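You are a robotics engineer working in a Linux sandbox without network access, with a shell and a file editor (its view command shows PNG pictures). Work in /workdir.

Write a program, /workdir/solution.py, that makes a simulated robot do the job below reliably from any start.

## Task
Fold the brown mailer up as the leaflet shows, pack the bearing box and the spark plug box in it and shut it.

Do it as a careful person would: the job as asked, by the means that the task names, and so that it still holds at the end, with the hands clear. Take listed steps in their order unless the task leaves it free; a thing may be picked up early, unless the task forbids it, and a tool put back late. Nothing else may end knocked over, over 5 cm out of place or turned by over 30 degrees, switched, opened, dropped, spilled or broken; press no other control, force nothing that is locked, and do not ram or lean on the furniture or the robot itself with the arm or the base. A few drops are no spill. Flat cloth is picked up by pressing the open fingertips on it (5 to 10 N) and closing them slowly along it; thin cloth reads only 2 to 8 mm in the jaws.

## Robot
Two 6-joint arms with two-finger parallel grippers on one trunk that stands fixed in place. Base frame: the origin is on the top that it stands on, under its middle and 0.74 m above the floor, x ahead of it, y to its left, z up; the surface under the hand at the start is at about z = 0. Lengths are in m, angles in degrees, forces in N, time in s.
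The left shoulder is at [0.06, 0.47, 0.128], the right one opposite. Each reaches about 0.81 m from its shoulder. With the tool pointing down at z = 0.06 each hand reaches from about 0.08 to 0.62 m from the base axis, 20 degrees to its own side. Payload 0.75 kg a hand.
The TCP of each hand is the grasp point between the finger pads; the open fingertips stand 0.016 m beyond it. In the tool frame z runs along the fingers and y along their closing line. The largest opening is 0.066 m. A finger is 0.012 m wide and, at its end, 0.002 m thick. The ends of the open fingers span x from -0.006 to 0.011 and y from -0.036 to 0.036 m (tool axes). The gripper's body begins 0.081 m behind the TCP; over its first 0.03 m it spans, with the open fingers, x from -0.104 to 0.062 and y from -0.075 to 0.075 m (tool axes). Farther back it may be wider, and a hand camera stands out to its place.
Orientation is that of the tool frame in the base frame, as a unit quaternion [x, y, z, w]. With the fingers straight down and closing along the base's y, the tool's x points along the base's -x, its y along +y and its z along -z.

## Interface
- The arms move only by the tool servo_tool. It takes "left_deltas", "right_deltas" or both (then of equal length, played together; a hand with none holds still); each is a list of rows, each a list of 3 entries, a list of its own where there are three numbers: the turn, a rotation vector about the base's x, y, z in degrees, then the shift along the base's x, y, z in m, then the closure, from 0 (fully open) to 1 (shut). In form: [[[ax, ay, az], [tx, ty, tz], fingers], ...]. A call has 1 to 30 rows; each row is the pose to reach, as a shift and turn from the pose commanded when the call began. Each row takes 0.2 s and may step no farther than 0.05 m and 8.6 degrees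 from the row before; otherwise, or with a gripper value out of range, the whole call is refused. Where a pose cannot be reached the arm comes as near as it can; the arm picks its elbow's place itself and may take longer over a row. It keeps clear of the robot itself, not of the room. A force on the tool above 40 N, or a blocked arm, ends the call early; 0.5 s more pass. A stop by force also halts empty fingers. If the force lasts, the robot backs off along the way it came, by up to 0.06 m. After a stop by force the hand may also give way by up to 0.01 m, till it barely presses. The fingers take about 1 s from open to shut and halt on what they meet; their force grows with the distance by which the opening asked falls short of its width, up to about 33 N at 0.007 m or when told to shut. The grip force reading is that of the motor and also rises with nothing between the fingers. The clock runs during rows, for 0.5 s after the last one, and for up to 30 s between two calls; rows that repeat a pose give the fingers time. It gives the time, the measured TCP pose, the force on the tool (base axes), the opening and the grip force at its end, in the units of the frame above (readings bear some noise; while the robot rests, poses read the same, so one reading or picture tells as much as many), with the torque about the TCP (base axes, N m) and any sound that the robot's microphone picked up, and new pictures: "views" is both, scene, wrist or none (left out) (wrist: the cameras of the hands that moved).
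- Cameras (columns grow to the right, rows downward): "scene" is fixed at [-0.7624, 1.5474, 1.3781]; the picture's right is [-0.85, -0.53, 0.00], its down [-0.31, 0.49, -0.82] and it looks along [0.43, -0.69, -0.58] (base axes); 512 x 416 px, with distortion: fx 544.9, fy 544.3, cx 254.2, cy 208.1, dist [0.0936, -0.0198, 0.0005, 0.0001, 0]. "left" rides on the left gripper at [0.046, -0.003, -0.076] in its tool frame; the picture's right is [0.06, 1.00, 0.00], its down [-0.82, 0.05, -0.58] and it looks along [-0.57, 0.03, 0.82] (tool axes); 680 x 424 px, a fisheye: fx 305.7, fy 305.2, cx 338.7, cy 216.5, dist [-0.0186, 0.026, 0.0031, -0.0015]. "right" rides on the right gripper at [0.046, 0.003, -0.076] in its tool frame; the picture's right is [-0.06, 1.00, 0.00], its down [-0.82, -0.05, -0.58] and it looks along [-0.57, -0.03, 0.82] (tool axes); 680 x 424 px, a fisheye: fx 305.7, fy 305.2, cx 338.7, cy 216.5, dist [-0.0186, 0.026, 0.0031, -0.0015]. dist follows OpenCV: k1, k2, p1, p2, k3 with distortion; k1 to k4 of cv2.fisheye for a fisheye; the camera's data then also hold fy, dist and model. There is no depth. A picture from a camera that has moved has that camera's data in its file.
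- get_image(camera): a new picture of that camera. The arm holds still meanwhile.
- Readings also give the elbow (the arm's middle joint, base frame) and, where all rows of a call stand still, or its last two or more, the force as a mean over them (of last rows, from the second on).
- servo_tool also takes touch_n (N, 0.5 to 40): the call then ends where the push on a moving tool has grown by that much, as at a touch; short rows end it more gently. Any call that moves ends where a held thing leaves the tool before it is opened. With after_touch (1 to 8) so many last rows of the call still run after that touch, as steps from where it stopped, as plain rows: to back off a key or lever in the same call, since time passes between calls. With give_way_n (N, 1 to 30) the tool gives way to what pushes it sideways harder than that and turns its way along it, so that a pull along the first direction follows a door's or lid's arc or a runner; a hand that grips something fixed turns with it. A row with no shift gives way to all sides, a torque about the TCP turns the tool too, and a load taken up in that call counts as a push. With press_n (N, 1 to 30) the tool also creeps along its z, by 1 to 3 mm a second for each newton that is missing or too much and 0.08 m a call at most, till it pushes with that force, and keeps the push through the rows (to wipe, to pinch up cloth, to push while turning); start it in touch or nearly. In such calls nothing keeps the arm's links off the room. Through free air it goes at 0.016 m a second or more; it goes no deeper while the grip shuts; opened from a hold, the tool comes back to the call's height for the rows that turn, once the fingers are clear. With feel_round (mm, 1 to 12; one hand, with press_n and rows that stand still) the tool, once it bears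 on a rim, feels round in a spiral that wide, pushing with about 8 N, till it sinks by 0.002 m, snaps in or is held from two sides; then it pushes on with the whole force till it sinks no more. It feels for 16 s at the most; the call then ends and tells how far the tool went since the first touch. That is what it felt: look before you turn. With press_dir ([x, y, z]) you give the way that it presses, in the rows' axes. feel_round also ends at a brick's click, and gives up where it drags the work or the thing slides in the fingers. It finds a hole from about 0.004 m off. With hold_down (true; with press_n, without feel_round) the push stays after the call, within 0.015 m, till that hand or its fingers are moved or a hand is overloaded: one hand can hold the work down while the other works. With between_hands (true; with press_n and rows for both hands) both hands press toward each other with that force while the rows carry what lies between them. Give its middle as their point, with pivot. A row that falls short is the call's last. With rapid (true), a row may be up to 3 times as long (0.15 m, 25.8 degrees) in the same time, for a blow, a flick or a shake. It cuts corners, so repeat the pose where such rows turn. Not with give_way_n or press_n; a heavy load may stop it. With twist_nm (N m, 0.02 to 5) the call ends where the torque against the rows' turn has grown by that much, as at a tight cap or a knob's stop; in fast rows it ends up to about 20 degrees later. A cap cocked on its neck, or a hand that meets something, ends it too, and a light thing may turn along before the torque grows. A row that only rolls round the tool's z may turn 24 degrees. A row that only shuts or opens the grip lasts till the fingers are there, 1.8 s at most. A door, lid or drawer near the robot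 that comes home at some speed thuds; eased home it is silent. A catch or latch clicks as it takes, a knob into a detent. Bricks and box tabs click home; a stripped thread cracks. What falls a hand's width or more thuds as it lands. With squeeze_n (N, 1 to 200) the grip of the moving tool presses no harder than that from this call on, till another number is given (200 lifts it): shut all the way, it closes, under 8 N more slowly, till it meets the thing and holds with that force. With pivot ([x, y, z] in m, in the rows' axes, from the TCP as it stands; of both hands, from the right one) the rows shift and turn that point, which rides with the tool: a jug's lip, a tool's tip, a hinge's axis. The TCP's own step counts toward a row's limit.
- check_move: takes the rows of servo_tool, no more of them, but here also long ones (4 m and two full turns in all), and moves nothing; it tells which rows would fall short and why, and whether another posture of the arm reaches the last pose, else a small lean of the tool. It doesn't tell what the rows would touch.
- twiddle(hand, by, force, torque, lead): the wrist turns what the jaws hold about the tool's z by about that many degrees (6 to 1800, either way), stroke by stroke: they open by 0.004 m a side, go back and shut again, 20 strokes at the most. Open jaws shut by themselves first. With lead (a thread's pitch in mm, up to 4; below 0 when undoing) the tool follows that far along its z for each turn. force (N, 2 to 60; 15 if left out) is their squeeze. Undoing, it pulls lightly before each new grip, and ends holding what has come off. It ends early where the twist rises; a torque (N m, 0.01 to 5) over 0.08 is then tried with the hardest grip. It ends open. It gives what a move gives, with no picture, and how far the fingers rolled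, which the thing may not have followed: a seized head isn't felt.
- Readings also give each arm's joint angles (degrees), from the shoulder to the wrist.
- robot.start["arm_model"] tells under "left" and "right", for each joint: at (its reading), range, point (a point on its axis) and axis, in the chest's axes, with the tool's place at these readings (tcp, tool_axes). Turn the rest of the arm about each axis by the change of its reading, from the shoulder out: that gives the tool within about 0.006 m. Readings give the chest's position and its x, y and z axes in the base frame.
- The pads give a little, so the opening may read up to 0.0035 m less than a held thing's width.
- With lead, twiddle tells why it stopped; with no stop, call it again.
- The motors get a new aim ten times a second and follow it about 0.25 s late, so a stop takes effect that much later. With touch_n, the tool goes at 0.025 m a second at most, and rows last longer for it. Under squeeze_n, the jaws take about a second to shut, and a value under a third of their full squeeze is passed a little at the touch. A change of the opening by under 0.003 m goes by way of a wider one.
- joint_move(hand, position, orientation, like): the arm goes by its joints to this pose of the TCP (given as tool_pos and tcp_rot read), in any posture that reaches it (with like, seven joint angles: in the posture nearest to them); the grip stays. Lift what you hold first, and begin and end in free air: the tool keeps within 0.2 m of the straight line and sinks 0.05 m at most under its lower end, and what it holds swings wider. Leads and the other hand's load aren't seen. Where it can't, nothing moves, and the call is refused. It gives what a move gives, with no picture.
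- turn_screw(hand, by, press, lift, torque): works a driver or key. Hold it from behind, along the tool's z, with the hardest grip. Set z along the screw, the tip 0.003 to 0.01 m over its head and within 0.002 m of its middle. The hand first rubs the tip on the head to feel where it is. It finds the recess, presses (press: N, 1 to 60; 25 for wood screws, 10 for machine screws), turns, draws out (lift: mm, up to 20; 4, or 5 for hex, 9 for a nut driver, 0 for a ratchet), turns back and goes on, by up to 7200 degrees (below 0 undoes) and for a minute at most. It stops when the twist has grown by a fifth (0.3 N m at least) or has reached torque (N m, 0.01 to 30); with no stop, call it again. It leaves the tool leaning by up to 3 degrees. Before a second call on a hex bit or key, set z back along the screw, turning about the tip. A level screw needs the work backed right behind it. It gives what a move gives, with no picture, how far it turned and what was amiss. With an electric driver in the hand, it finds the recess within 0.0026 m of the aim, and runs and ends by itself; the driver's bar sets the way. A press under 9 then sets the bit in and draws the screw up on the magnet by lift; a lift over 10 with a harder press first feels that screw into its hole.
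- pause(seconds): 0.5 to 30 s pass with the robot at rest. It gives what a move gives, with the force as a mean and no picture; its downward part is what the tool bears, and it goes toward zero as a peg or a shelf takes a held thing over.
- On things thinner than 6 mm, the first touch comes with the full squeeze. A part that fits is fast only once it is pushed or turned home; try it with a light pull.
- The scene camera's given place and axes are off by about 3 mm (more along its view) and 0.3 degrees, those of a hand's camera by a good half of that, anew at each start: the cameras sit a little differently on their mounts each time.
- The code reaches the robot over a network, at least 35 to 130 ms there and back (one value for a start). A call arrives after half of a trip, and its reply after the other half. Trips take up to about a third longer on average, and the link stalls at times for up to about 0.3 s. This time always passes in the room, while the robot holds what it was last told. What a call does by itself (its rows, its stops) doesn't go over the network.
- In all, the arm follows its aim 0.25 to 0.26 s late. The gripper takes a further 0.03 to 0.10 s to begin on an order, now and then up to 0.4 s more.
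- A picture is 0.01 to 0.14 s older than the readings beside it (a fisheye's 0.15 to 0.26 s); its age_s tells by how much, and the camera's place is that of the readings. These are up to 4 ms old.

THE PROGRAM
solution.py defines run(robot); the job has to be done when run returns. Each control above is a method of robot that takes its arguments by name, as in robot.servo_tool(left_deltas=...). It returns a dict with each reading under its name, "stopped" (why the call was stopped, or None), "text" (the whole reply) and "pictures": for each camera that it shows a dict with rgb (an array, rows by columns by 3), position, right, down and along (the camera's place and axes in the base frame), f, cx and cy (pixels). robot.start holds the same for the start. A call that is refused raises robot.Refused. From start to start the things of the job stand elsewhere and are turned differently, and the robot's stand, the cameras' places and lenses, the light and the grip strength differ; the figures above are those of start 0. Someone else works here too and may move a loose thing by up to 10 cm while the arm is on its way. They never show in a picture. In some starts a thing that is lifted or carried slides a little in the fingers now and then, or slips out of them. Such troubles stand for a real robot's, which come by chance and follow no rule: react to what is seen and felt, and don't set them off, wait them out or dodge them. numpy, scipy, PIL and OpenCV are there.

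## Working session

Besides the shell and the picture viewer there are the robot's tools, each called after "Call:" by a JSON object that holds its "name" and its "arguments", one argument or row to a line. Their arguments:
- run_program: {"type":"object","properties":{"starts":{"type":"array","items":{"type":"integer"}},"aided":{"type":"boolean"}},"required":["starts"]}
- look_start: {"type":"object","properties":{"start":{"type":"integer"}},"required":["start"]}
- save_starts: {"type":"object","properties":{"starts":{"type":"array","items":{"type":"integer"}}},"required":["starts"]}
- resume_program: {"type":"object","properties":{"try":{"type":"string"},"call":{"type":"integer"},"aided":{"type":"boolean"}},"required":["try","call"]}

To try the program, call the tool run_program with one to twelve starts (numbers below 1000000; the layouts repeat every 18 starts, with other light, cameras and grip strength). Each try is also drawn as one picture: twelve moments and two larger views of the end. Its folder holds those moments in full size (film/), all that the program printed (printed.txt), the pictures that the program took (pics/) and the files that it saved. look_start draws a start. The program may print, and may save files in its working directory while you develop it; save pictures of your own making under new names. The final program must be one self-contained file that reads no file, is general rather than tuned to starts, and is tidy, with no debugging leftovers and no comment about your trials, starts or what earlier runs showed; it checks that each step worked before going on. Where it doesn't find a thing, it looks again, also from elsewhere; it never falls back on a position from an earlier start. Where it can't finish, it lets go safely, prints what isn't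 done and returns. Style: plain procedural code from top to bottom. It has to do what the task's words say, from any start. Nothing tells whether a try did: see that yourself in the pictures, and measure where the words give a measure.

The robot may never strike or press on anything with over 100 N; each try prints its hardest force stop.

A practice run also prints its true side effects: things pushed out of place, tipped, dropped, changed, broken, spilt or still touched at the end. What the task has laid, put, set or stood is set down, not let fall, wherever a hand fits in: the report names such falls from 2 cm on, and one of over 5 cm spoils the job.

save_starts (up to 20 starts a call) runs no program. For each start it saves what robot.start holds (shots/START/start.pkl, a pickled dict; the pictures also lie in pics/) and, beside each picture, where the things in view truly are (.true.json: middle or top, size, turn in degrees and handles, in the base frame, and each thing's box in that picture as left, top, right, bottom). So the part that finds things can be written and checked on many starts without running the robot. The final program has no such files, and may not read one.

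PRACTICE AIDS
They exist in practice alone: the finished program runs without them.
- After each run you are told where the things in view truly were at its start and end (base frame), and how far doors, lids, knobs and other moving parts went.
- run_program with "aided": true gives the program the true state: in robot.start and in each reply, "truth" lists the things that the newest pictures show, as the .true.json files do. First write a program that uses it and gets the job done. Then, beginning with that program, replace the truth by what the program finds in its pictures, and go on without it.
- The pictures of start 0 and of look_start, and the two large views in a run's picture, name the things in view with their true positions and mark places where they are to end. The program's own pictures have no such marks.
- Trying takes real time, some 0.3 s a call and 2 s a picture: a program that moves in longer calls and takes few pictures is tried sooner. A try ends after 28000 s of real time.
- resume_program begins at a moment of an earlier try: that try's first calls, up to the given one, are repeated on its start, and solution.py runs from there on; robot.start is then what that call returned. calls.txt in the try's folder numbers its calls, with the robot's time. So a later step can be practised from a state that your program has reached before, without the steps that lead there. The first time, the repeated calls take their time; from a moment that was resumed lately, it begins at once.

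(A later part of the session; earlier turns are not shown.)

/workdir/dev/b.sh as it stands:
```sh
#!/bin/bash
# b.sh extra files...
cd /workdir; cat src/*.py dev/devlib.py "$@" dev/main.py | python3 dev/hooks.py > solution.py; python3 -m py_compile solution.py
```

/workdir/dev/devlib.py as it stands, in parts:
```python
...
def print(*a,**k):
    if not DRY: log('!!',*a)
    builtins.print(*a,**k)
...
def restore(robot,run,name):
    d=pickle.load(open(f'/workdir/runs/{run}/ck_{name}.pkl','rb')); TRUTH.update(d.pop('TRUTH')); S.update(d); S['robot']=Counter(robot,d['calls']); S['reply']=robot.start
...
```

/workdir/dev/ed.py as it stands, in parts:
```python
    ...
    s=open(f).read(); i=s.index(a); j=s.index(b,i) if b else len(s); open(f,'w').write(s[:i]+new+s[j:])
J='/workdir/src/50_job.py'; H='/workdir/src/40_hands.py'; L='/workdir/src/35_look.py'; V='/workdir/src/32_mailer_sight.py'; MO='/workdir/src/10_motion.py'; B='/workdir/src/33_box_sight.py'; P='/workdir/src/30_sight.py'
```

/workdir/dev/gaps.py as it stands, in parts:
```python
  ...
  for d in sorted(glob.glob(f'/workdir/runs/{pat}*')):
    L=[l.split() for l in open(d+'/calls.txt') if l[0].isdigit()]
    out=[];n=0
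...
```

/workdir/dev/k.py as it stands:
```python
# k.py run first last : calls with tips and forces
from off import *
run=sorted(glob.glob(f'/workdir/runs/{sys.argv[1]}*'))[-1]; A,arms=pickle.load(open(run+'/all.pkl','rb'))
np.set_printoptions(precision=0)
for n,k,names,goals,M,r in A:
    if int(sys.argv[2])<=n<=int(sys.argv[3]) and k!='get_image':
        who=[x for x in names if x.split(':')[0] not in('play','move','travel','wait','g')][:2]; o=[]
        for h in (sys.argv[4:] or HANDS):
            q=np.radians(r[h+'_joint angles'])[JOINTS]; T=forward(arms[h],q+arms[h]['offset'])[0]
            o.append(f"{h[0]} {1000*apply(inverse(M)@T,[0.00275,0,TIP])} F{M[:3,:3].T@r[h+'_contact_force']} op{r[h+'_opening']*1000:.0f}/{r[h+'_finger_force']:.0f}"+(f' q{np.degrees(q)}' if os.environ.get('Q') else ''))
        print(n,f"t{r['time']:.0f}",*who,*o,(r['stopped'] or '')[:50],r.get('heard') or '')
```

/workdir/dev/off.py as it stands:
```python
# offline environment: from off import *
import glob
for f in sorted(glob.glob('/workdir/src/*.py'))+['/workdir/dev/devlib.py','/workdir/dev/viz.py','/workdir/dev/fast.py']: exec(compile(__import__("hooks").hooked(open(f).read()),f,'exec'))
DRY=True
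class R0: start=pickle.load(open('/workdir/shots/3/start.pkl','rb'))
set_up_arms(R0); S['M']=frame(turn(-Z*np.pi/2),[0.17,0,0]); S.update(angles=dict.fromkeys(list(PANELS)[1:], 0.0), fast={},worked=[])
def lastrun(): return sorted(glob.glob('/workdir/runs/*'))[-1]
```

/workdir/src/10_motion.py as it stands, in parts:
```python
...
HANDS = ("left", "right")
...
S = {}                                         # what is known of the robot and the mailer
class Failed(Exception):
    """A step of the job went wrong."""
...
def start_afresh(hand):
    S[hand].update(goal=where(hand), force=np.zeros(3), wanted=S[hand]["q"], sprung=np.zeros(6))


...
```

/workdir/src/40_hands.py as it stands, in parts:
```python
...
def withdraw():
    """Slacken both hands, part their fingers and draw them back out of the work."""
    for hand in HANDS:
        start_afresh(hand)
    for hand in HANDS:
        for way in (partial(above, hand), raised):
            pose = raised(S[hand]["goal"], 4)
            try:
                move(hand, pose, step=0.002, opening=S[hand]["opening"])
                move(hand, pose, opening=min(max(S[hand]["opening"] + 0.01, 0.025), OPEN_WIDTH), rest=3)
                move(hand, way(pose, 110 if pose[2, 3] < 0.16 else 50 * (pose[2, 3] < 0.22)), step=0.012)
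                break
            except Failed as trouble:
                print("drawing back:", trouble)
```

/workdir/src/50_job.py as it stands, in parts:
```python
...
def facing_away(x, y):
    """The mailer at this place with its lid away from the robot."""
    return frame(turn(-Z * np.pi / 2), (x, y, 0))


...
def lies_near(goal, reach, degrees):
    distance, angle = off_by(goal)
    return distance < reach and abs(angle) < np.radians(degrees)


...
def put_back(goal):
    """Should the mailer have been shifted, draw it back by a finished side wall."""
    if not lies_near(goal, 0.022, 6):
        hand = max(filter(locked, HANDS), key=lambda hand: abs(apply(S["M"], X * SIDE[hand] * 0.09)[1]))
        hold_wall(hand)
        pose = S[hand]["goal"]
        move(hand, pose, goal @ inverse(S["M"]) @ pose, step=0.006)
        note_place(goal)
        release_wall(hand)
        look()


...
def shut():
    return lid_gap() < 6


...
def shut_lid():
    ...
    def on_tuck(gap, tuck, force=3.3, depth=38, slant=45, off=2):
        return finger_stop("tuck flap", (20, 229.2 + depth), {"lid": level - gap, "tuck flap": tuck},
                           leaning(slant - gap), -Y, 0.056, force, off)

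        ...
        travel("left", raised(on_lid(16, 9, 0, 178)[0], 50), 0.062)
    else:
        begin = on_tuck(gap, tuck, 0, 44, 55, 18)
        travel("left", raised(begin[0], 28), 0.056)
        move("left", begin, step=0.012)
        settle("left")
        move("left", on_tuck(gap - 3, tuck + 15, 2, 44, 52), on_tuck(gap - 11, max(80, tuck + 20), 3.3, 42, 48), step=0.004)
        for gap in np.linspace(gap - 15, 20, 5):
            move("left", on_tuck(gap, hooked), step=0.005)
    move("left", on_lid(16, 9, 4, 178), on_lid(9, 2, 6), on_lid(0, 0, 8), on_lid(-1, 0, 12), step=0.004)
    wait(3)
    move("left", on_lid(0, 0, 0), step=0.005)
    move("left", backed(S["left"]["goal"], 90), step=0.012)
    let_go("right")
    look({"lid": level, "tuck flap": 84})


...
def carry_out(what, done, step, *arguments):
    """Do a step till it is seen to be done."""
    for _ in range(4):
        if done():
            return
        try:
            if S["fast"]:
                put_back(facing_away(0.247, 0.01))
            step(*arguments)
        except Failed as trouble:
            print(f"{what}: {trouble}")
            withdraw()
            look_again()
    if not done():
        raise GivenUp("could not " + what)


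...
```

```bash
cd /workdir; python3 - <<'E'
import glob
for d in sorted(glob.glob('runs/085_*')+glob.glob('runs/092_*')+glob.glob('runs/095_*')):
    L=[l.split() for l in open(d+'/calls.txt') if l[0].isdigit()]
    t=[float(l[1]) for l in L]; k=max(i for i,l in enumerate(L) if l[3]=='pause')
    print(d[-8:],[round(t[i]-t[i-1],1) for i in range(k-7,k)],end=' | ' )
p='src/50_job.py'; s=open(p).read()
a='''            move("left", on_tuck(gap, hooked), step=0.005)
'''
b='''            move("left", on_tuck(gap, hooked), step=0.005, carrying=True)
'''
assert a in s; open(p,'w').write(s.replace(a,b))
E
cat > dev/slip_exp.py <<'E'
FAIL_AT=[2,3,4]
def experiment(robot):
    global move
    restore(robot,'096_start2031','515')
    inner=move; n=[0]
    def faulty(hand,*a,**k):
        inner(hand,*a,**k)
        if k.get('carrying') and sys._getframe(1).f_code.co_name=='shut_lid':
            n[0]+=1
            if FAIL_AT and n[0]==FAIL_AT[0]:
                n[0]=0; FAIL_AT.pop(0)
                raise Failed('injected')
    move=faulty
    carry_out("shut the lid", shut, close_up)
    print('shut',shut())
E
dev/b.sh dev/aided.py dev/slip_exp.py
```

```text
_start72 [4.2, 2.1, 2.2, 2.1, 2.0, 2.1, 3.6] | _start73 [4.2, 2.0, 2.2, 2.0, 1.9, 2.0, 4.1] | _start74 [4.2, 1.9, 2.2, 2.0, 2.0, 1.9, 4.1] | _start75 [4.2, 1.9, 2.2, 2.0, 2.0, 2.0, 3.6] | _start76 [4.3, 2.0, 2.2, 2.0, 2.0, 2.0, 3.6] | _start77 [4.2, 2.0, 2.3, 2.0, 2.0, 2.0, 3.7] | _start78 [4.2, 2.1, 2.2, 2.1, 2.0, 2.1, 3.6] | _start79 [4.2, 2.0, 2.1, 2.1, 2.0, 2.0, 3.6] | _start80 [4.2, 2.0, 2.7, 2.0, 2.0, 2.0, 3.6] | _start81 [4.3, 2.2, 2.2, 2.0, 1.9, 2.0, 3.6] | _start82 [2.1, 2.0, 2.0, 2.0, 0.8, 2.2, 3.4] | _start83 [4.2, 2.0, 2.2, 2.0, 2.0, 2.0, 3.6] | _start84 [4.2, 2.1, 2.7, 2.5, 2.6, 2.4, 3.6] | _start85 [4.2, 2.0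, 2.1, 2.0, 2.0, 1.9, 3.6] | _start86 [2.2, 2.5, 2.0, 2.5, 2.3, 1.4, 4.1] | _start87 [4.2, 2.1, 2.2, 2.1, 2.0, 2.1, 3.6] | _start88 [4.2, 2.0, 2.1, 2.0, 1.9, 2.0, 3.5] | _start89 [4.2, 2.0, 2.2, 1.9, 2.0, 2.0, 3.6] | _start90 [4.3, 2.0, 2.2, 2.0, 2.0, 2.1, 4.1] | _start91 [4.2, 1.9, 2.2, 2.0, 1.9, 2.0, 3.6] | _start92 [4.1, 2.0, 2.2, 2.5, 2.2, 1.9, 3.6] | _start93 [4.3, 2.0, 2.7, 2.2, 2.0, 2.0, 3.6] | _start94 [4.1, 2.0, 2.2, 2.0, 1.9, 2.0, 4.1] | _start95 [4.3, 2.1, 2.7, 2.1, 2.0, 2.1, 3.7] | art10047 [2.7, 2.5, 2.6, 0.8, 2.4, 2.0, 3.7] | tart1014 [4.2, 2.0, 2.2, 1.9, 2.0, 2.2, 3.6] | art11056 [4.2, 2.0, 2.8, 2.0, 2.1, 2.0, 3.6] | art12065 [4.2, 2.1, 2.2, 2.0, 2.1, 2.0, 3.6] | tart2031 [4.3, 2.2, 1.6, 1.6, 1.6, 1.5, 3.7] | tart3040 [4.2, 2.0, 2.3, 2.0, 2.0, 2.0, 4.2] | tart4013 [4.3, 2.0, 2.3, 2.0, 2.1, 2.0, 3.7] | tart5022 [3.8, 2.0, 1.6, 1.6, 1.6, 1.7, 3.6] | tart6011 [4.2, 1.7, 2.2, 2.5, 1.9, 2.0, 3.6] | tart7002 [4.3, 2.0, 2.3, 2.6, 2.6, 2.0, 3.7] | tart8029 [4.2, 2.0, 2.2, 2.0, 2.1, 2.1, 3.6] | tart9038 [4.4, 2.0, 2.7, 2.0, 2.0, 2.0, 3.6] | 
```

Call:
{"name": "resume_program", "arguments": {
  "try": "096_start2031",
  "call": 515,
  "aided": true
}}

```text
start 2031: the program ran to its end; ended at 1585 s after 105 calls; force stops 1, the hardest at 46 N; side effects: none; picture: runs/099_start2031/film.png
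truly, at the start (base frame, m): brown mailer middle [0.22, 0.018, 0.002], turned 106.0 degrees; bearing box middle [0.118, 0.352, 0.009], turned -128.0 degrees; brown mailer inside top [0.216, 0.017, 0.003], turned 106.0 degrees; spark plug box middle [0.094, -0.311, 0.011], turned -117.0 degrees; brown mailer right front ear middle [0.272, 0.153, 0.002], turned to -0.0 degrees (shut 90.0, open 0.0); brown mailer left front ear middle [0.335, -0.068, 0.002], turned to -0.0 degrees (shut 90.0, open 0.0); brown mailer left wall top middle [0.264, -0.135, 0.002], turned to 0.0 degrees (shut 90.0, open 0.0); brown mailer left outer wall middle [0.254, -0.102, 0.002], turned to -0.0 degrees (shut 90.0, open 0.0); brown mailer left inner wall middle [0.273, -0.168, 0.002], turned to 0.0 degrees (shut 90.0, open 0.0); brown mailer front wall middle [0.304, 0.042, 0.002], turned to 0.0 degrees (shut 90.0, open 0.0); brown mailer right outer wall middle [0.186, 0.139, 0.002], turned to -0.0 degrees (shut 90.0, open 0.0); brown mailer right wall top middle [0.176, 0.172, 0.002], turned to 0.0 degrees (shut 90.0, open 0.0); brown mailer left back ear middle [0.168, -0.116, 0.002], turned to 0.0 degrees (shut 90.0, open 0.0); brown mailer right inner wall middle [0.167, 0.205, 0.002], turned to 0.0 degrees (shut 90.0, open 0.0); brown mailer back wall middle [0.135, -0.006, 0.002], turned to -0.0 degrees (shut 90.0, open 0.0); brown mailer right back ear middle [0.105, 0.105, 0.002], turned to 0.0 degrees (shut 90.0, open 0.0)
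truly, at the end (base frame, m): brown mailer middle [0.245, -0.021, 0.002], turned -74.0 degrees; bearing box middle [0.238, 0.003, 0.012], turned 105.0 degrees; brown mailer inside top [0.249, -0.02, 0.003], turned -74.0 degrees; spark plug box middle [0.254, -0.055, 0.014], turned 15.0 degrees; brown mailer right lid wing middle [0.276, -0.097, 0.103], turned to 92.1 degrees (shut 90.0, open 0.0); brown mailer left lid wing middle [0.233, 0.059, 0.103], turned to 93.6 degrees (shut 90.0, open 0.0); brown mailer tuck flap middle [0.224, -0.027, 0.158], turned to 72.7 degrees (shut 90.0, open 0.0); brown mailer right wall top middle [0.269, -0.108, 0.065], turned to 84.6 degrees (shut 90.0, open 0.0); brown mailer left wall top middle [0.221, 0.065, 0.065], turned to 85.5 degrees (shut 90.0, open 0.0); brown mailer right front ear middle [0.239, -0.117, 0.031], turned to 89.5 degrees (shut 90.0, open 0.0); brown mailer right outer wall middle [0.27, -0.112, 0.033], turned to 89.6 degrees (shut 90.0, open 0.0); brown mailer right inner wall middle [0.268, -0.105, 0.034], turned to 94.8 degrees (shut 90.0, open 0.0); brown mailer left outer wall middle [0.22, 0.069, 0.033], turned to 89.6 degrees (shut 90.0, open 0.0); brown mailer left inner wall middle [0.222, 0.062, 0.034], turned to 93.8 degrees (shut 90.0, open 0.0); brown mailer lid middle [0.274, -0.013, 0.114], turned to 25.7 degrees (shut 90.0, open 0.0); brown mailer front wall middle [0.191, -0.036, 0.033], turned to 90.7 degrees (shut 90.0, open 0.0)
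truly, parts that move: brown mailer right front ear turns from 90 (shut) to 0 (open) degrees: -0 at the start, -27.4 to 154.2 on the way, 89.5 at the end; brown mailer left front ear turns from 90 (shut) to 0 (open) degrees: -0 at the start, -27.4 to 152.6 on the way, 89.5 at the end; brown mailer left wall top turns from 90 (shut) to 0 (open) degrees: 0 at the start, -0.7 to 97.7 on the way, 85.5 at the end; brown mailer left outer wall turns from 90 (shut) to 0 (open) degrees: -0 at the start, -0.1 to 90.5 on the way, 89.6 at the end; brown mailer left inner wall turns from 90 (shut) to 0 (open) degrees: 0 at the start, 0 to 109.8 on the way, 93.8 at the end; brown mailer front wall turns from 90 (shut) to 0 (open) degrees: 0 at the start, 0 to 146.3 on the way, 90.7 at the end; brown mailer right outer wall turns from 90 (shut) to 0 (open) degrees: -0 at the start, -0.1 to 90.5 on the way, 89.6 at the end; brown mailer right wall top turns from 90 (shut) to 0 (open) degrees: 0 at the start, -0.4 to 98.2 on the way, 84.6 at the end
shut the lid: injected
shut the lid: injected
shut the lid: stopped in row 9 (left hand): the force on the tool passed its limit at 46 N (the readings are from after the stop); the commanded pose is now the measured one
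shut the lid: injected
```

```bash
cd /workdir; cut -c1-190 runs/099_start2031/log.txt | head -40; cd dev; python3 k.py 099_start2031 572 598 | cut -c1-170
```

```text
> shut the lid close_up ck 515
> fold the tuck flap bend_tuck ck 515
  bend_tuck n=533 t=1393 (253,5,-90) e(0,6,0.0) [2% 305/314] fw=90? bw=86? tf=49 lfe=90 lbe=90 llw=94 low=90 lwt=82 liw=98 rfe=90 rbe=90? rlw=93 row=90 rwt=82 riw=98/95
!! shut the lid: injected
    545  stopped in row 4 (left hand): the held thing left the tool; the commanded pose is now the measured one
  carry_out n=554 t=1440 (249,22,-87) e(0,8,-0.0) [3% 342/355] bw=92? tf=65 riw=98?
> shut the lid close_up ck 554
!! shut the lid: injected
  carry_out n=575 t=1486 (239,28,-82) e(1,7,-0.4) [3% 387/390] lid=10
    577  stopped in row 9 (left hand): the force on the tool passed its limit at 46 N (the readings are from after the 
!! shut the lid: stopped in row 9 (left hand): the force on the tool passed its limit at 46 N (the readings are from after the stop); the commanded pose is now the measured one
  carry_out n=586 t=1509 (248,2,-80) e(2,7,0.0) [3% 399/402] tf=70 lwt=82/86 liw=98/94 riw=98/95
  put_back n=599 t=1537 (257,-23,-77) e(1,7,-0.2) [3% 386/400] 
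> shut the lid close_up ck 599
!! shut the lid: injected
  carry_out n=620 t=1585 (252,-21,-75) e(2,6,-0.7) [3% 332/343] lid=26
Traceback (most recent call last):
  File "solution.py", line 1916, in run
    try: globals().get('experiment',_run)(robot)
  File "solution.py", line 1901, in experiment
    carry_out("shut the lid", shut, close_up)
  File "solution.py", line 1910, in carry_out
    _carry_out(what,done,logged,*a)
  File "solution.py", line 1766, in carry_out
    raise GivenUp("could not " + what)
<run_path>.GivenUp: could not shut the lid

END 620 real 1617 cpu 9
572 t1482 faulty:1894 withdraw:1078 l [-28.   1. 211.] F[ 1.  0. -2.] op66/0 r [171.  -7. 147.] F[-2.  4. -2.] op66/0  
573 t1486 take_pictures:870 look:883 l [-158.  -66.  183.] F[ 3.  0. -1.] op66/0 r [187. -82. 192.] F[-6.  2.  4.] op66/0  
576 t1491 hold_wall:1050 put_back:1176 l [-89. -25. 121.] F[ 1.  0. -1.] op40/0 r [188. -87. 191.] F[-5.  1.  4.] op66/0  
577 t1494 faulty:1894 hold_wall:1051 l [-85. -25.  67.] F[-4. -1.  2.] op40/0 r [188. -87. 191.] F[-5.  0.  3.] op66/0 stopped in row 9 (left hand): the force on the too 
578 t1495 faulty:1894 withdraw:1076 l [-82. -24.  72.] F[ 8.  1. -0.] op40/0 r [188. -87. 191.] F[-3.  1.  3.] op66/0  
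579 t1497 faulty:1894 withdraw:1077 l [-85. -24.  71.] F[-2.  1. -3.] op50/0 r [188. -87. 191.] F[-4.  0.  3.] op66/0  
580 t1500 faulty:1894 withdraw:1078 l [-88. -55. 172.] F[ 2. -1. -4.] op50/0 r [188. -87. 190.] F[-3. -0.  3.] op66/0  
581 t1501 faulty:1894 withdraw:1076 l [-88. -55. 173.] F[ 3.  0. -1.] op50/0 r [188. -88. 196.] F[-2.  1.  3.] op66/0  
582 t1503 faulty:1894 withdraw:1077 l [-88. -55. 173.] F[ 4.  1. -2.] op50/0 r [187. -88. 196.] F[-3.  1.  2.] op66/0  
583 t1505 faulty:1894 withdraw:1078 l [-88. -55. 173.] F[ 4.  0. -1.] op50/0 r [197. -93. 242.] F[ 0. -1. -4.] op66/0  
584 t1509 take_pictures:870 look:883 l [-159.  -44.  182.] F[5. 1. 2.] op66/0 r [186. -89. 190.] F[-1.  1.  2.] op66/0  
587 t1515 hold_wall:1050 put_back:1176 l [-90. -25. 121.] F[-2. -1.  1.] op40/0 r [ 155. -102.  190.] F[-0.  2.  0.] op66/0  
588 t1517 faulty:1894 hold_wall:1051 l [-84. -24.  65.] F[-5. -3. 26.] op38/0 r [ 155. -102.  190.] F[-1.  1.  1.] op66/0  
589 t1518 faulty:1894 settle:303 l [-85. -23.  64.] F[ 0. -4. 26.] op38/0 r [ 155. -102.  190.] F[-1.  0.  0.] op66/0  
590 t1519 faulty:1894 settle:303 l [-84. -23.  64.] F[-5. -2. 25.] op38/0 r [ 155. -103.  190.] F[-1.  0.  1.] op66/0  
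591 t1522 faulty:1894 hold_wall:1053 l [-86. -25.  50.] F[ 0. -1.  4.] op0/22 r [ 155. -102.  190.] F[ 1. -0.  1.] op66/0  
592 t1524 faulty:1894 hold_wall:1054 l [-98. -26.  32.] F[-8.  0. -1.] op0/22 r [ 155. -102.  190.] F[-0.  0.  0.] op66/0  
593 t1526 faulty:1894 put_back:1178 l [-102.   -9.   39.] F[ 7.  1. -2.] op0/22 r [ 155. -102.  190.] F[-0.  0.  0.] op66/0  
594 t1528 faulty:1894 release_wall:1059 l [-91. -26.  39.] F[ 6.  2. -2.] op0/22 r [179. -73. 190.] F[ 0.  0. -1.] op66/0  
595 t1531 faulty:1894 release_wall:1060 l [-91. -26.  39.] F[ 4. -0. -4.] op35/0 r [179. -72. 190.] F[-1.  0. -0.] op66/0  
596 t1533 faulty:1894 release_wall:1061 l [-89. -27. 116.] F[ 1.  0. -4.] op35/0 r [179. -72. 190.] F[-0.  0.  1.] op66/0  
597 t1537 take_pictures:870 look:883 l [-166.  -71.  184.] F[ 2.  1. -0.] op66/0 r [182. -69. 188.] F[-1.  1.  0.] op66/0  
```

```bash
cd /workdir; python3 - <<'E'
p='src/40_hands.py'; s=open(p).read()
a='''    """Slacken both hands, part their fingers and draw them back out of the work."""
    for hand in HANDS:
        start_afresh(hand)
    for hand in HANDS:
'''
b='''    """Slacken each hand, part its fingers and draw it back out of the work. One that holds the work down goes last."""
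    for hand in sorted(HANDS, key=lambda hand: S[hand]["force"].any()):
        start_afresh(hand)
'''
assert a in s; open(p,'w').write(s.replace(a,b))
p='src/50_job.py'; s=open(p).read()
a='''            if S["fast"]:
                put_back(facing_away(0.247, 0.01))
'''
b='''            put_back(facing_away(0.247, 0.01))
'''
assert a in s; s=s.replace(a,b)
a='''    """Should the mailer have been shifted, draw it back by a finished side wall."""
    if not lies_near(goal, 0.022, 6):
'''
b='''    """Should the mailer have been shifted, draw it back by a finished side wall, unless the tuck flap hangs in the way."""
    if S["fast"] and S["angles"]["tuck flap"] < 25 and not lies_near(goal, 0.022, 6):
'''
assert a in s; s=s.replace(a,b)
open(p,'w').write(s)
p='dev/slip_exp.py'; s=open(p).read()
s=s.replace("                raise Failed('injected')","                start_afresh('left')\n                raise Failed('injected')")
open(p,'w').write(s)
E
dev/b.sh dev/aided.py dev/slip_exp.py
```

```text
(no output)
```

Call:
{"name": "resume_program", "arguments": {
  "try": "096_start2031",
  "call": 515,
  "aided": true
}}

```text
start 2031: the program ran to its end; ended at 1577 s after 97 calls; force stops 0; side effects: none; picture: runs/100_start2031/film.png
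truly, at the start (base frame, m): brown mailer middle [0.22, 0.018, 0.002], turned 106.0 degrees; bearing box middle [0.118, 0.352, 0.009], turned -128.0 degrees; brown mailer inside top [0.216, 0.017, 0.003], turned 106.0 degrees; spark plug box middle [0.094, -0.311, 0.011], turned -117.0 degrees; brown mailer right front ear middle [0.272, 0.153, 0.002], turned to -0.0 degrees (shut 90.0, open 0.0); brown mailer left front ear middle [0.335, -0.068, 0.002], turned to -0.0 degrees (shut 90.0, open 0.0); brown mailer left wall top middle [0.264, -0.135, 0.002], turned to 0.0 degrees (shut 90.0, open 0.0); brown mailer left outer wall middle [0.254, -0.102, 0.002], turned to -0.0 degrees (shut 90.0, open 0.0); brown mailer left inner wall middle [0.273, -0.168, 0.002], turned to 0.0 degrees (shut 90.0, open 0.0); brown mailer front wall middle [0.304, 0.042, 0.002], turned to 0.0 degrees (shut 90.0, open 0.0); brown mailer right outer wall middle [0.186, 0.139, 0.002], turned to -0.0 degrees (shut 90.0, open 0.0); brown mailer right wall top middle [0.176, 0.172, 0.002], turned to 0.0 degrees (shut 90.0, open 0.0); brown mailer left back ear middle [0.168, -0.116, 0.002], turned to 0.0 degrees (shut 90.0, open 0.0); brown mailer right inner wall middle [0.167, 0.205, 0.002], turned to 0.0 degrees (shut 90.0, open 0.0); brown mailer back wall middle [0.135, -0.006, 0.002], turned to -0.0 degrees (shut 90.0, open 0.0); brown mailer right back ear middle [0.105, 0.105, 0.002], turned to 0.0 degrees (shut 90.0, open 0.0)
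truly, at the end (base frame, m): brown mailer left wall top middle [0.22, 0.115, 0.065], turned to 79.8 degrees (shut 90.0, open 0.0); brown mailer left outer wall middle [0.219, 0.118, 0.033], turned to 89.6 degrees (shut 90.0, open 0.0); brown mailer left lid wing middle [0.223, 0.106, 0.039], turned to 93.8 degrees (shut 90.0, open 0.0); brown mailer left inner wall middle [0.22, 0.111, 0.035], turned to 99.5 degrees (shut 90.0, open 0.0); brown mailer right wall top middle [0.241, -0.064, 0.065], turned to 84.9 degrees (shut 90.0, open 0.0); brown mailer right outer wall middle [0.241, -0.067, 0.033], turned to 89.6 degrees (shut 90.0, open 0.0); brown mailer lid middle [0.232, 0.026, 0.062], turned to 92.2 degrees (shut 90.0, open 0.0); brown mailer right lid wing middle [0.242, -0.055, 0.039], turned to 92.4 degrees (shut 90.0, open 0.0); brown mailer right inner wall middle [0.24, -0.06, 0.034], turned to 94.4 degrees (shut 90.0, open 0.0); brown mailer front wall middle [0.173, 0.019, 0.033], turned to 88.7 degrees (shut 90.0, open 0.0); brown mailer tuck flap middle [0.177, 0.019, 0.032], turned to 87.2 degrees (shut 90.0, open 0.0); brown mailer back wall middle [0.286, 0.032, 0.033], turned to 90.1 degrees (shut 90.0, open 0.0); mailer leaflet middle [-0.23, 0.062, 0.133], turned 96.0 degrees
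truly, parts that move: brown mailer right front ear turns from 90 (shut) to 0 (open) degrees: -0 at the start, -0 to -0 on the way, -0 at the end; brown mailer left front ear turns from 90 (shut) to 0 (open) degrees: -0 at the start, -0 to -0 on the way, -0 at the end; brown mailer left wall top turns from 90 (shut) to 0 (open) degrees: 0 at the start, 0 to 79.8 on the way, 79.8 at the end; brown mailer left outer wall turns from 90 (shut) to 0 (open) degrees: -0 at the start, -0 to 89.7 on the way, 89.6 at the end; brown mailer left inner wall turns from 90 (shut) to 0 (open) degrees: 0 at the start, 0 to 99.6 on the way, 99.5 at the end; brown mailer front wall turns from 90 (shut) to 0 (open) degrees: 0 at the start, 0 to 90.8 on the way, 88.7 at the end; brown mailer right outer wall turns from 90 (shut) to 0 (open) degrees: -0 at the start, -0 to 90.3 on the way, 89.6 at the end; brown mailer right wall top turns from 90 (shut) to 0 (open) degrees: 0 at the start, 0 to 84.9 on the way, 84.9 at the end
shut the lid: injected
shut the lid: injected
shut the lid: injected
shut True
```

```bash
cd /workdir; cut -c1-170 $(ls -d runs/*_start2031 | tail -1)/log.txt | head -40
```

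```text
> shut the lid close_up ck 515
> fold the tuck flap bend_tuck ck 515
  bend_tuck n=533 t=1393 (254,5,-90) e(1,7,-0.1) [2% 316/326] fw=90? bw=86? tf=50 lfe=90? lbe=90 llw=94 low=90 lwt=82 liw=98 rfe=90? rbe=90 rlw=93 row=90 rwt=82 riw=98/95
!! shut the lid: injected
  carry_out n=552 t=1438 (251,7,-89) e(1,6,-0.7) [2% 308/316] bw=92 tf=60
> shut the lid close_up ck 552
!! shut the lid: injected
  carry_out n=572 t=1485 (242,21,-86) e(1,7,0.3) [3% 404/408] lid=12 tf=70
> shut the lid close_up ck 572
!! shut the lid: injected
  carry_out n=592 t=1530 (237,25,-83) e(1,7,-0.5) [3% 336/346] lid=28
> shut the lid close_up ck 592
  shut_lid n=612 t=1577 (237,25,-83) e(1,7,-0.4) [2% 345/348] fw=101/89 lid=90 tf=108/87
!! shut True
END 612 real 326 cpu 7
```

```bash
cd /workdir && cat src/*.py > solution.py && python3 -c "import ast;ast.parse(open('solution.py').read())" && wc solution.py && diff solution.py old/solution_092.py
```

```text
 1817 10131 80208 solution.py
1067,1068c1067,1068
<     """Slacken each hand, part its fingers and draw it back out of the work. One that holds the work down goes last."""
<     for hand in sorted(HANDS, key=lambda hand: S[hand]["force"].any()):
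---
>     """Slacken both hands, part their fingers and draw them back out of the work."""
>     for hand in HANDS:
1069a1070
>     for hand in HANDS:
1170,1171c1171,1172
<     """Should the mailer have been shifted, draw it back by a finished side wall, unless the tuck flap hangs in the way."""
<     if S["fast"] and S["angles"]["tuck flap"] < 25 and not lies_near(goal, 0.022, 6):
---
>     """Should the mailer have been shifted, draw it back by a finished side wall."""
>     if not lies_near(goal, 0.022, 6):
1738c1739
<             move("left", on_tuck(gap, hooked), step=0.005, carrying=True)
---
>             move("left", on_tuck(gap, hooked), step=0.005)
1755c1756,1757
<             put_back(facing_away(0.247, 0.01))
---
>             if S["fast"]:
>                 put_back(facing_away(0.247, 0.01))
```

Call:
{"name": "run_program", "arguments": {
  "starts": [96,97,98,99,100,101,102,103,104,105,106,107]
}}

```text
start 96: the program ran to its end; ended at 1471 s after 565 calls; force stops 1, the hardest at 40 N; side effects: none; picture: runs/101_start96/film.png
truly, at the start (base frame, m): brown mailer middle [0.172, -0.004, 0.002], turned 59.0 degrees; bearing box middle [0.088, 0.333, 0.009], turned -26.0 degrees; brown mailer inside top [0.168, -0.002, 0.003], turned 59.0 degrees; spark plug box middle [0.18, -0.264, 0.011], turned 101.0 degrees; brown mailer front wall middle [0.247, -0.048, 0.002], turned to 0.0 degrees (shut 90.0, open 0.0); brown mailer left front ear middle [0.188, -0.147, 0.002], turned to -0.0 degrees (shut 90.0, open 0.0); brown mailer right front ear middle [0.305, 0.051, 0.002], turned to -0.0 degrees (shut 90.0, open 0.0); brown mailer right inner wall middle [0.27, 0.163, 0.002], turned to 0.0 degrees (shut 90.0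, open 0.0); brown mailer right wall top middle [0.253, 0.134, 0.002], turned to 0.0 degrees (shut 90.0, open 0.0); brown mailer right outer wall middle [0.235, 0.104, 0.002], turned to -0.0 degrees (shut 90.0, open 0.0); brown mailer left outer wall middle [0.108, -0.111, 0.002], turned to -0.0 degrees (shut 90.0, open 0.0); brown mailer right back ear middle [0.156, 0.139, 0.002], turned to 0.0 degrees (shut 90.0, open 0.0); brown mailer left wall top middle [0.09, -0.141, 0.002], turned to 0.0 degrees (shut 90.0, open 0.0); brown mailer left inner wall middle [0.073, -0.171, 0.002], turned to 0.0 degrees (shut 90.0, open 0.0); brown mailer back wall middle [0.096, 0.041, 0.002], turned to -0.0 degrees (shut 90.0, open 0.0); brown mailer right lid wing middle [0.075, 0.176, 0.002], turned to 0.0 degrees (shut 90.0, open 0.0)
truly, at the end (base frame, m): brown mailer left wall top middle [0.248, 0.099, 0.065], turned to 81.1 degrees (shut 90.0, open 0.0); brown mailer right wall top middle [0.248, -0.081, 0.065], turned to 79.6 degrees (shut 90.0, open 0.0); brown mailer left outer wall middle [0.248, 0.102, 0.033], turned to 89.6 degrees (shut 90.0, open 0.0); brown mailer left lid wing middle [0.251, 0.09, 0.039], turned to 92.9 degrees (shut 90.0, open 0.0); brown mailer left inner wall middle [0.248, 0.095, 0.035], turned to 98.2 degrees (shut 90.0, open 0.0); brown mailer right outer wall middle [0.248, -0.085, 0.033], turned to 89.6 degrees (shut 90.0, open 0.0); brown mailer right inner wall middle [0.248, -0.078, 0.035], turned to 99.7 degrees (shut 90.0, open 0.0); brown mailer right lid wing middle [0.251, -0.072, 0.039], turned to 93.9 degrees (shut 90.0, open 0.0); brown mailer lid middle [0.25, 0.009, 0.062], turned to 92.8 degrees (shut 90.0, open 0.0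); brown mailer front wall middle [0.191, 0.009, 0.033], turned to 89.1 degrees (shut 90.0, open 0.0); brown mailer tuck flap middle [0.195, 0.009, 0.032], turned to 86.6 degrees (shut 90.0, open 0.0); brown mailer back wall middle [0.305, 0.009, 0.033], turned to 89.5 degrees (shut 90.0, open 0.0)
truly, parts that move: brown mailer front wall turns from 90 (shut) to 0 (open) degrees: 0 at the start, 0 to 147.1 on the way, 89.1 at the end; brown mailer left front ear turns from 90 (shut) to 0 (open) degrees: -0 at the start, -28.1 to 152.6 on the way, 89.5 at the end; brown mailer right front ear turns from 90 (shut) to 0 (open) degrees: -0 at the start, -28.1 to 153.5 on the way, 89.5 at the end; brown mailer right inner wall turns from 90 (shut) to 0 (open) degrees: 0 at the start, 0 to 109.9 on the way, 99.7 at the end; brown mailer right wall top turns from 90 (shut) to 0 (open) degrees: 0 at the start, -0.3 to 92.7 on the way, 79.6 at the end; brown mailer right outer wall turns from 90 (shut) to 0 (open) degrees: -0 at the start, -0.2 to 90.4 on the way, 89.6 at the end; brown mailer left outer wall turns from 90 (shut) to 0 (open) degrees: -0 at the start, -0.1 to 90.4 on the way, 89.6 at the end; brown mailer right back ear turns from 90 (shut) to 0 (open) degrees: 0 at the start, -23.7 to 149 on the way, 89.5 at the end
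fold the back wall: stopped in row 3 (left hand): the force on the tool passed its limit at 40 N (the readings are from after the stop); the commanded pose is now the measured one
The mailer is folded, packed and shut.

start 97: the program ran to its end; ended at 1414 s after 532 calls; force stops 0; side effects: none; picture: runs/101_start97/film.png
truly, at the start (base frame, m): brown mailer middle [0.175, 0.055, 0.002], turned 107.0 degrees; bearing box middle [0.296, 0.347, 0.009], turned -43.0 degrees; brown mailer inside top [0.171, 0.053, 0.003], turned 107.0 degrees; spark plug box middle [0.167, -0.367, 0.011], turned 121.0 degrees; brown mailer left front ear middle [0.291, -0.03, 0.002], turned to -0.0 degrees (shut 90.0, open 0.0); brown mailer left wall top middle [0.222, -0.098, 0.002], turned to 0.0 degrees (shut 90.0, open 0.0); brown mailer left inner wall middle [0.232, -0.131, 0.002], turned to 0.0 degrees (shut 90.0, open 0.0); brown mailer left outer wall middle [0.211, -0.065, 0.002], turned to -0.0 degrees (shut 90.0, open 0.0); brown mailer right front ear middle [0.224, 0.19, 0.002], turned to -0.0 degrees (shut 90.0, open 0.0); brown mailer front wall middle [0.259, 0.08, 0.002], turned to 0.0 degrees (shut 90.0, open 0.0); brown mailer left back ear middle [0.126, -0.081, 0.002], turned to 0.0 degrees (shut 90.0, open 0.0); brown mailer right outer wall middle [0.138, 0.174, 0.002], turned to -0.0 degrees (shut 90.0, open 0.0); brown mailer right wall top middle [0.128, 0.207, 0.002], turned to 0.0 degrees (shut 90.0, open 0.0); brown mailer right inner wall middle [0.118, 0.24, 0.002], turned to 0.0 degrees (shut 90.0, open 0.0); brown mailer back wall middle [0.09, 0.029, 0.002], turned to -0.0 degrees (shut 90.0, open 0.0); brown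 mailer right back ear middle [0.058, 0.139, 0.002], turned to 0.0 degrees (shut 90.0, open 0.0)
truly, at the end (base frame, m): brown mailer left wall top middle [0.253, 0.1, 0.065], turned to 81.1 degrees (shut 90.0, open 0.0); brown mailer right wall top middle [0.247, -0.08, 0.065], turned to 84.4 degrees (shut 90.0, open 0.0); brown mailer left outer wall middle [0.253, 0.104, 0.033], turned to 89.6 degrees (shut 90.0, open 0.0); brown mailer right outer wall middle [0.247, -0.083, 0.033], turned to 89.6 degrees (shut 90.0, open 0.0); brown mailer left lid wing middle [0.254, 0.09, 0.039], turned to 94.5 degrees (shut 90.0, open 0.0); brown mailer left inner wall middle [0.253, 0.096, 0.035], turned to 98.1 degrees (shut 90.0, open 0.0); brown mailer right lid wing middle [0.249, -0.07, 0.039], turned to 94.2 degrees (shut 90.0, open 0.0); brown mailer right inner wall middle [0.247, -0.076, 0.034], turned to 94.9 degrees (shut 90.0, open 0.0); brown mailer lid middle [0.251, 0.01, 0.062], turned to 91.9 degrees (shut 90.0, open 0.0); brown mailer front wall middle [0.193, 0.012, 0.033], turned to 89.1 degrees (shut 90.0, open 0.0); brown mailer tuck flap middle [0.196, 0.012, 0.032], turned to 87.6 degrees (shut 90.0, open 0.0); brown mailer back wall middle [0.306, 0.008, 0.033], turned to 90.4 degrees (shut 90.0, open 0.0); mailer leaflet middle [-0.225, 0.053, 0.133], turned 78.0 degrees
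truly, parts that move: brown mailer left front ear turns from 90 (shut) to 0 (open) degrees: -0 at the start, -27.9 to 152.4 on the way, 89.5 at the end; brown mailer left wall top turns from 90 (shut) to 0 (open) degrees: 0 at the start, -0.4 to 97.7 on the way, 81.1 at the end; brown mailer left inner wall turns from 90 (shut) to 0 (open) degrees: 0 at the start, 0 to 105.6 on the way, 98.1 at the end; brown mailer left outer wall turns from 90 (shut) to 0 (open) degrees: -0 at the start, -0.1 to 90.5 on the way, 89.6 at the end; brown mailer right front ear turns from 90 (shut) to 0 (open) degrees: -0 at the start, -27.9 to 152 on the way, 89.5 at the end; brown mailer front wall turns from 90 (shut) to 0 (open) degrees: 0 at the start, 0 to 146.8 on the way, 89.1 at the end; brown mailer left back ear turns from 90 (shut) to 0 (open) degrees: 0 at the start, -22.1 to 150.6 on the way, 89.5 at the end; brown mailer right outer wall turns from 90 (shut) to 0 (open) degrees: -0 at the start, -0.1 to 90.5 on the way, 89.6 at the end
The mailer is folded, packed and shut.

start 98: the program ran to its end; ended at 686 s after 265 calls; force stops 3, the hardest at 40 N; side effects: none; picture: runs/101_start98/film.png
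truly, at the start (base frame, m): brown mailer middle [0.155, -0.017, 0.002], turned 119.0 degrees; bearing box middle [0.186, 0.308, 0.009], turned 11.0 degrees; brown mailer inside top [0.151, -0.019, 0.003], turned 119.0 degrees; spark plug box middle [0.136, -0.276, 0.011], turned 136.0 degrees; brown mailer left front ear middle [0.287, -0.074, 0.002], turned to -0.0 degrees (shut 90.0, open 0.0); brown mailer left inner wall middle [0.25, -0.186, 0.002], turned to 0.0 degrees (shut 90.0, open 0.0); brown mailer left wall top middle [0.233, -0.156, 0.002], turned to 0.0 degrees (shut 90.0, open 0.0); brown mailer left outer wall middle [0.216, -0.126, 0.002], turned to -0.0 degrees (shut 90.0, open 0.0); brown mailer front wall middle [0.231, 0.026, 0.002], turned to 0.0 degrees (shut 90.0, open 0.0); brown mailer right front ear middle [0.173, 0.126, 0.002], turned to -0.0 degrees (shut 90.0, open 0.0); brown mailer left back ear middle [0.136, -0.16, 0.002], turned to 0.0 degrees (shut 90.0, open 0.0); brown mailer right outer wall middle [0.093, 0.092, 0.002], turned to -0.0 degrees (shut 90.0, open 0.0); brown mailer back wall middle [0.078, -0.06, 0.002], turned to -0.0 degrees (shut 90.0, open 0.0); brown mailer right wall top middle [0.076, 0.122, 0.002], turned to 0.0 degrees (shut 90.0, open 0.0); brown mailer left lid wing middle [0.054, -0.195, 0.002], turned to 0.0 degrees (shut 90.0, open 0.0); brown mailer right inner wall middle [0.059, 0.152, 0.002], turned to 0.0 degrees (shut 90.0, open 0.0)
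truly, at the end (base frame, m): brown mailer middle [0.263, 0.061, 0.002], turned -113.0 degrees; bearing box middle [0.246, 0.346, 0.009], turned 90.0 degrees; brown mailer inside top [0.267, 0.059, 0.003], turned -113.0 degrees; spark plug box middle [0.243, -0.348, 0.011], turned 0.0 degrees; brown mailer left front ear middle [0.251, 0.191, 0.031], turned to -10.1 degrees (shut 90.0, open 0.0); brown mailer front wall middle [0.21, 0.084, 0.033], turned to 87.0 degrees (shut 90.0, open 0.0); brown mailer tuck flap middle [0.349, 0.025, 0.155], turned to -6.7 degrees (shut 90.0, open 0.0); brown mailer right lid wing middle [0.32, -0.078, 0.074], turned to -1.3 degrees (shut 90.0, open 0.0); brown mailer right inner wall middle [0.188, -0.118, 0.002], turned to -0.2 degrees (shut 90.0, open 0.0); brown mailer right wall top middle [0.201, -0.086, 0.002], turned to 0.2 degrees (shut 90.0, open 0.0); brown mailer right front ear middle [0.16, -0.019, 0.031], turned to -13.4 degrees (shut 90.0, open 0.0); brown mailer left outer wall middle [0.312, 0.176, 0.002], turned to 0.4 degrees (shut 90.0, open 0.0); brown mailer left wall top middle [0.326, 0.208, 0.002], turned to 0.6 degrees (shut 90.0, open 0.0); brown mailer right outer wall middle [0.215, -0.054, 0.002], turned to -0.0 degrees (shut 90.0, open 0.0); brown mailer left lid wing middle [0.403, 0.116, 0.074], turned to -1.3 degrees (shut 90.0, open 0.0); brown mailer right back ear middle [0.297, -0.078, 0.011], turned to 1.2 degrees (shut 90.0, open 0.0)
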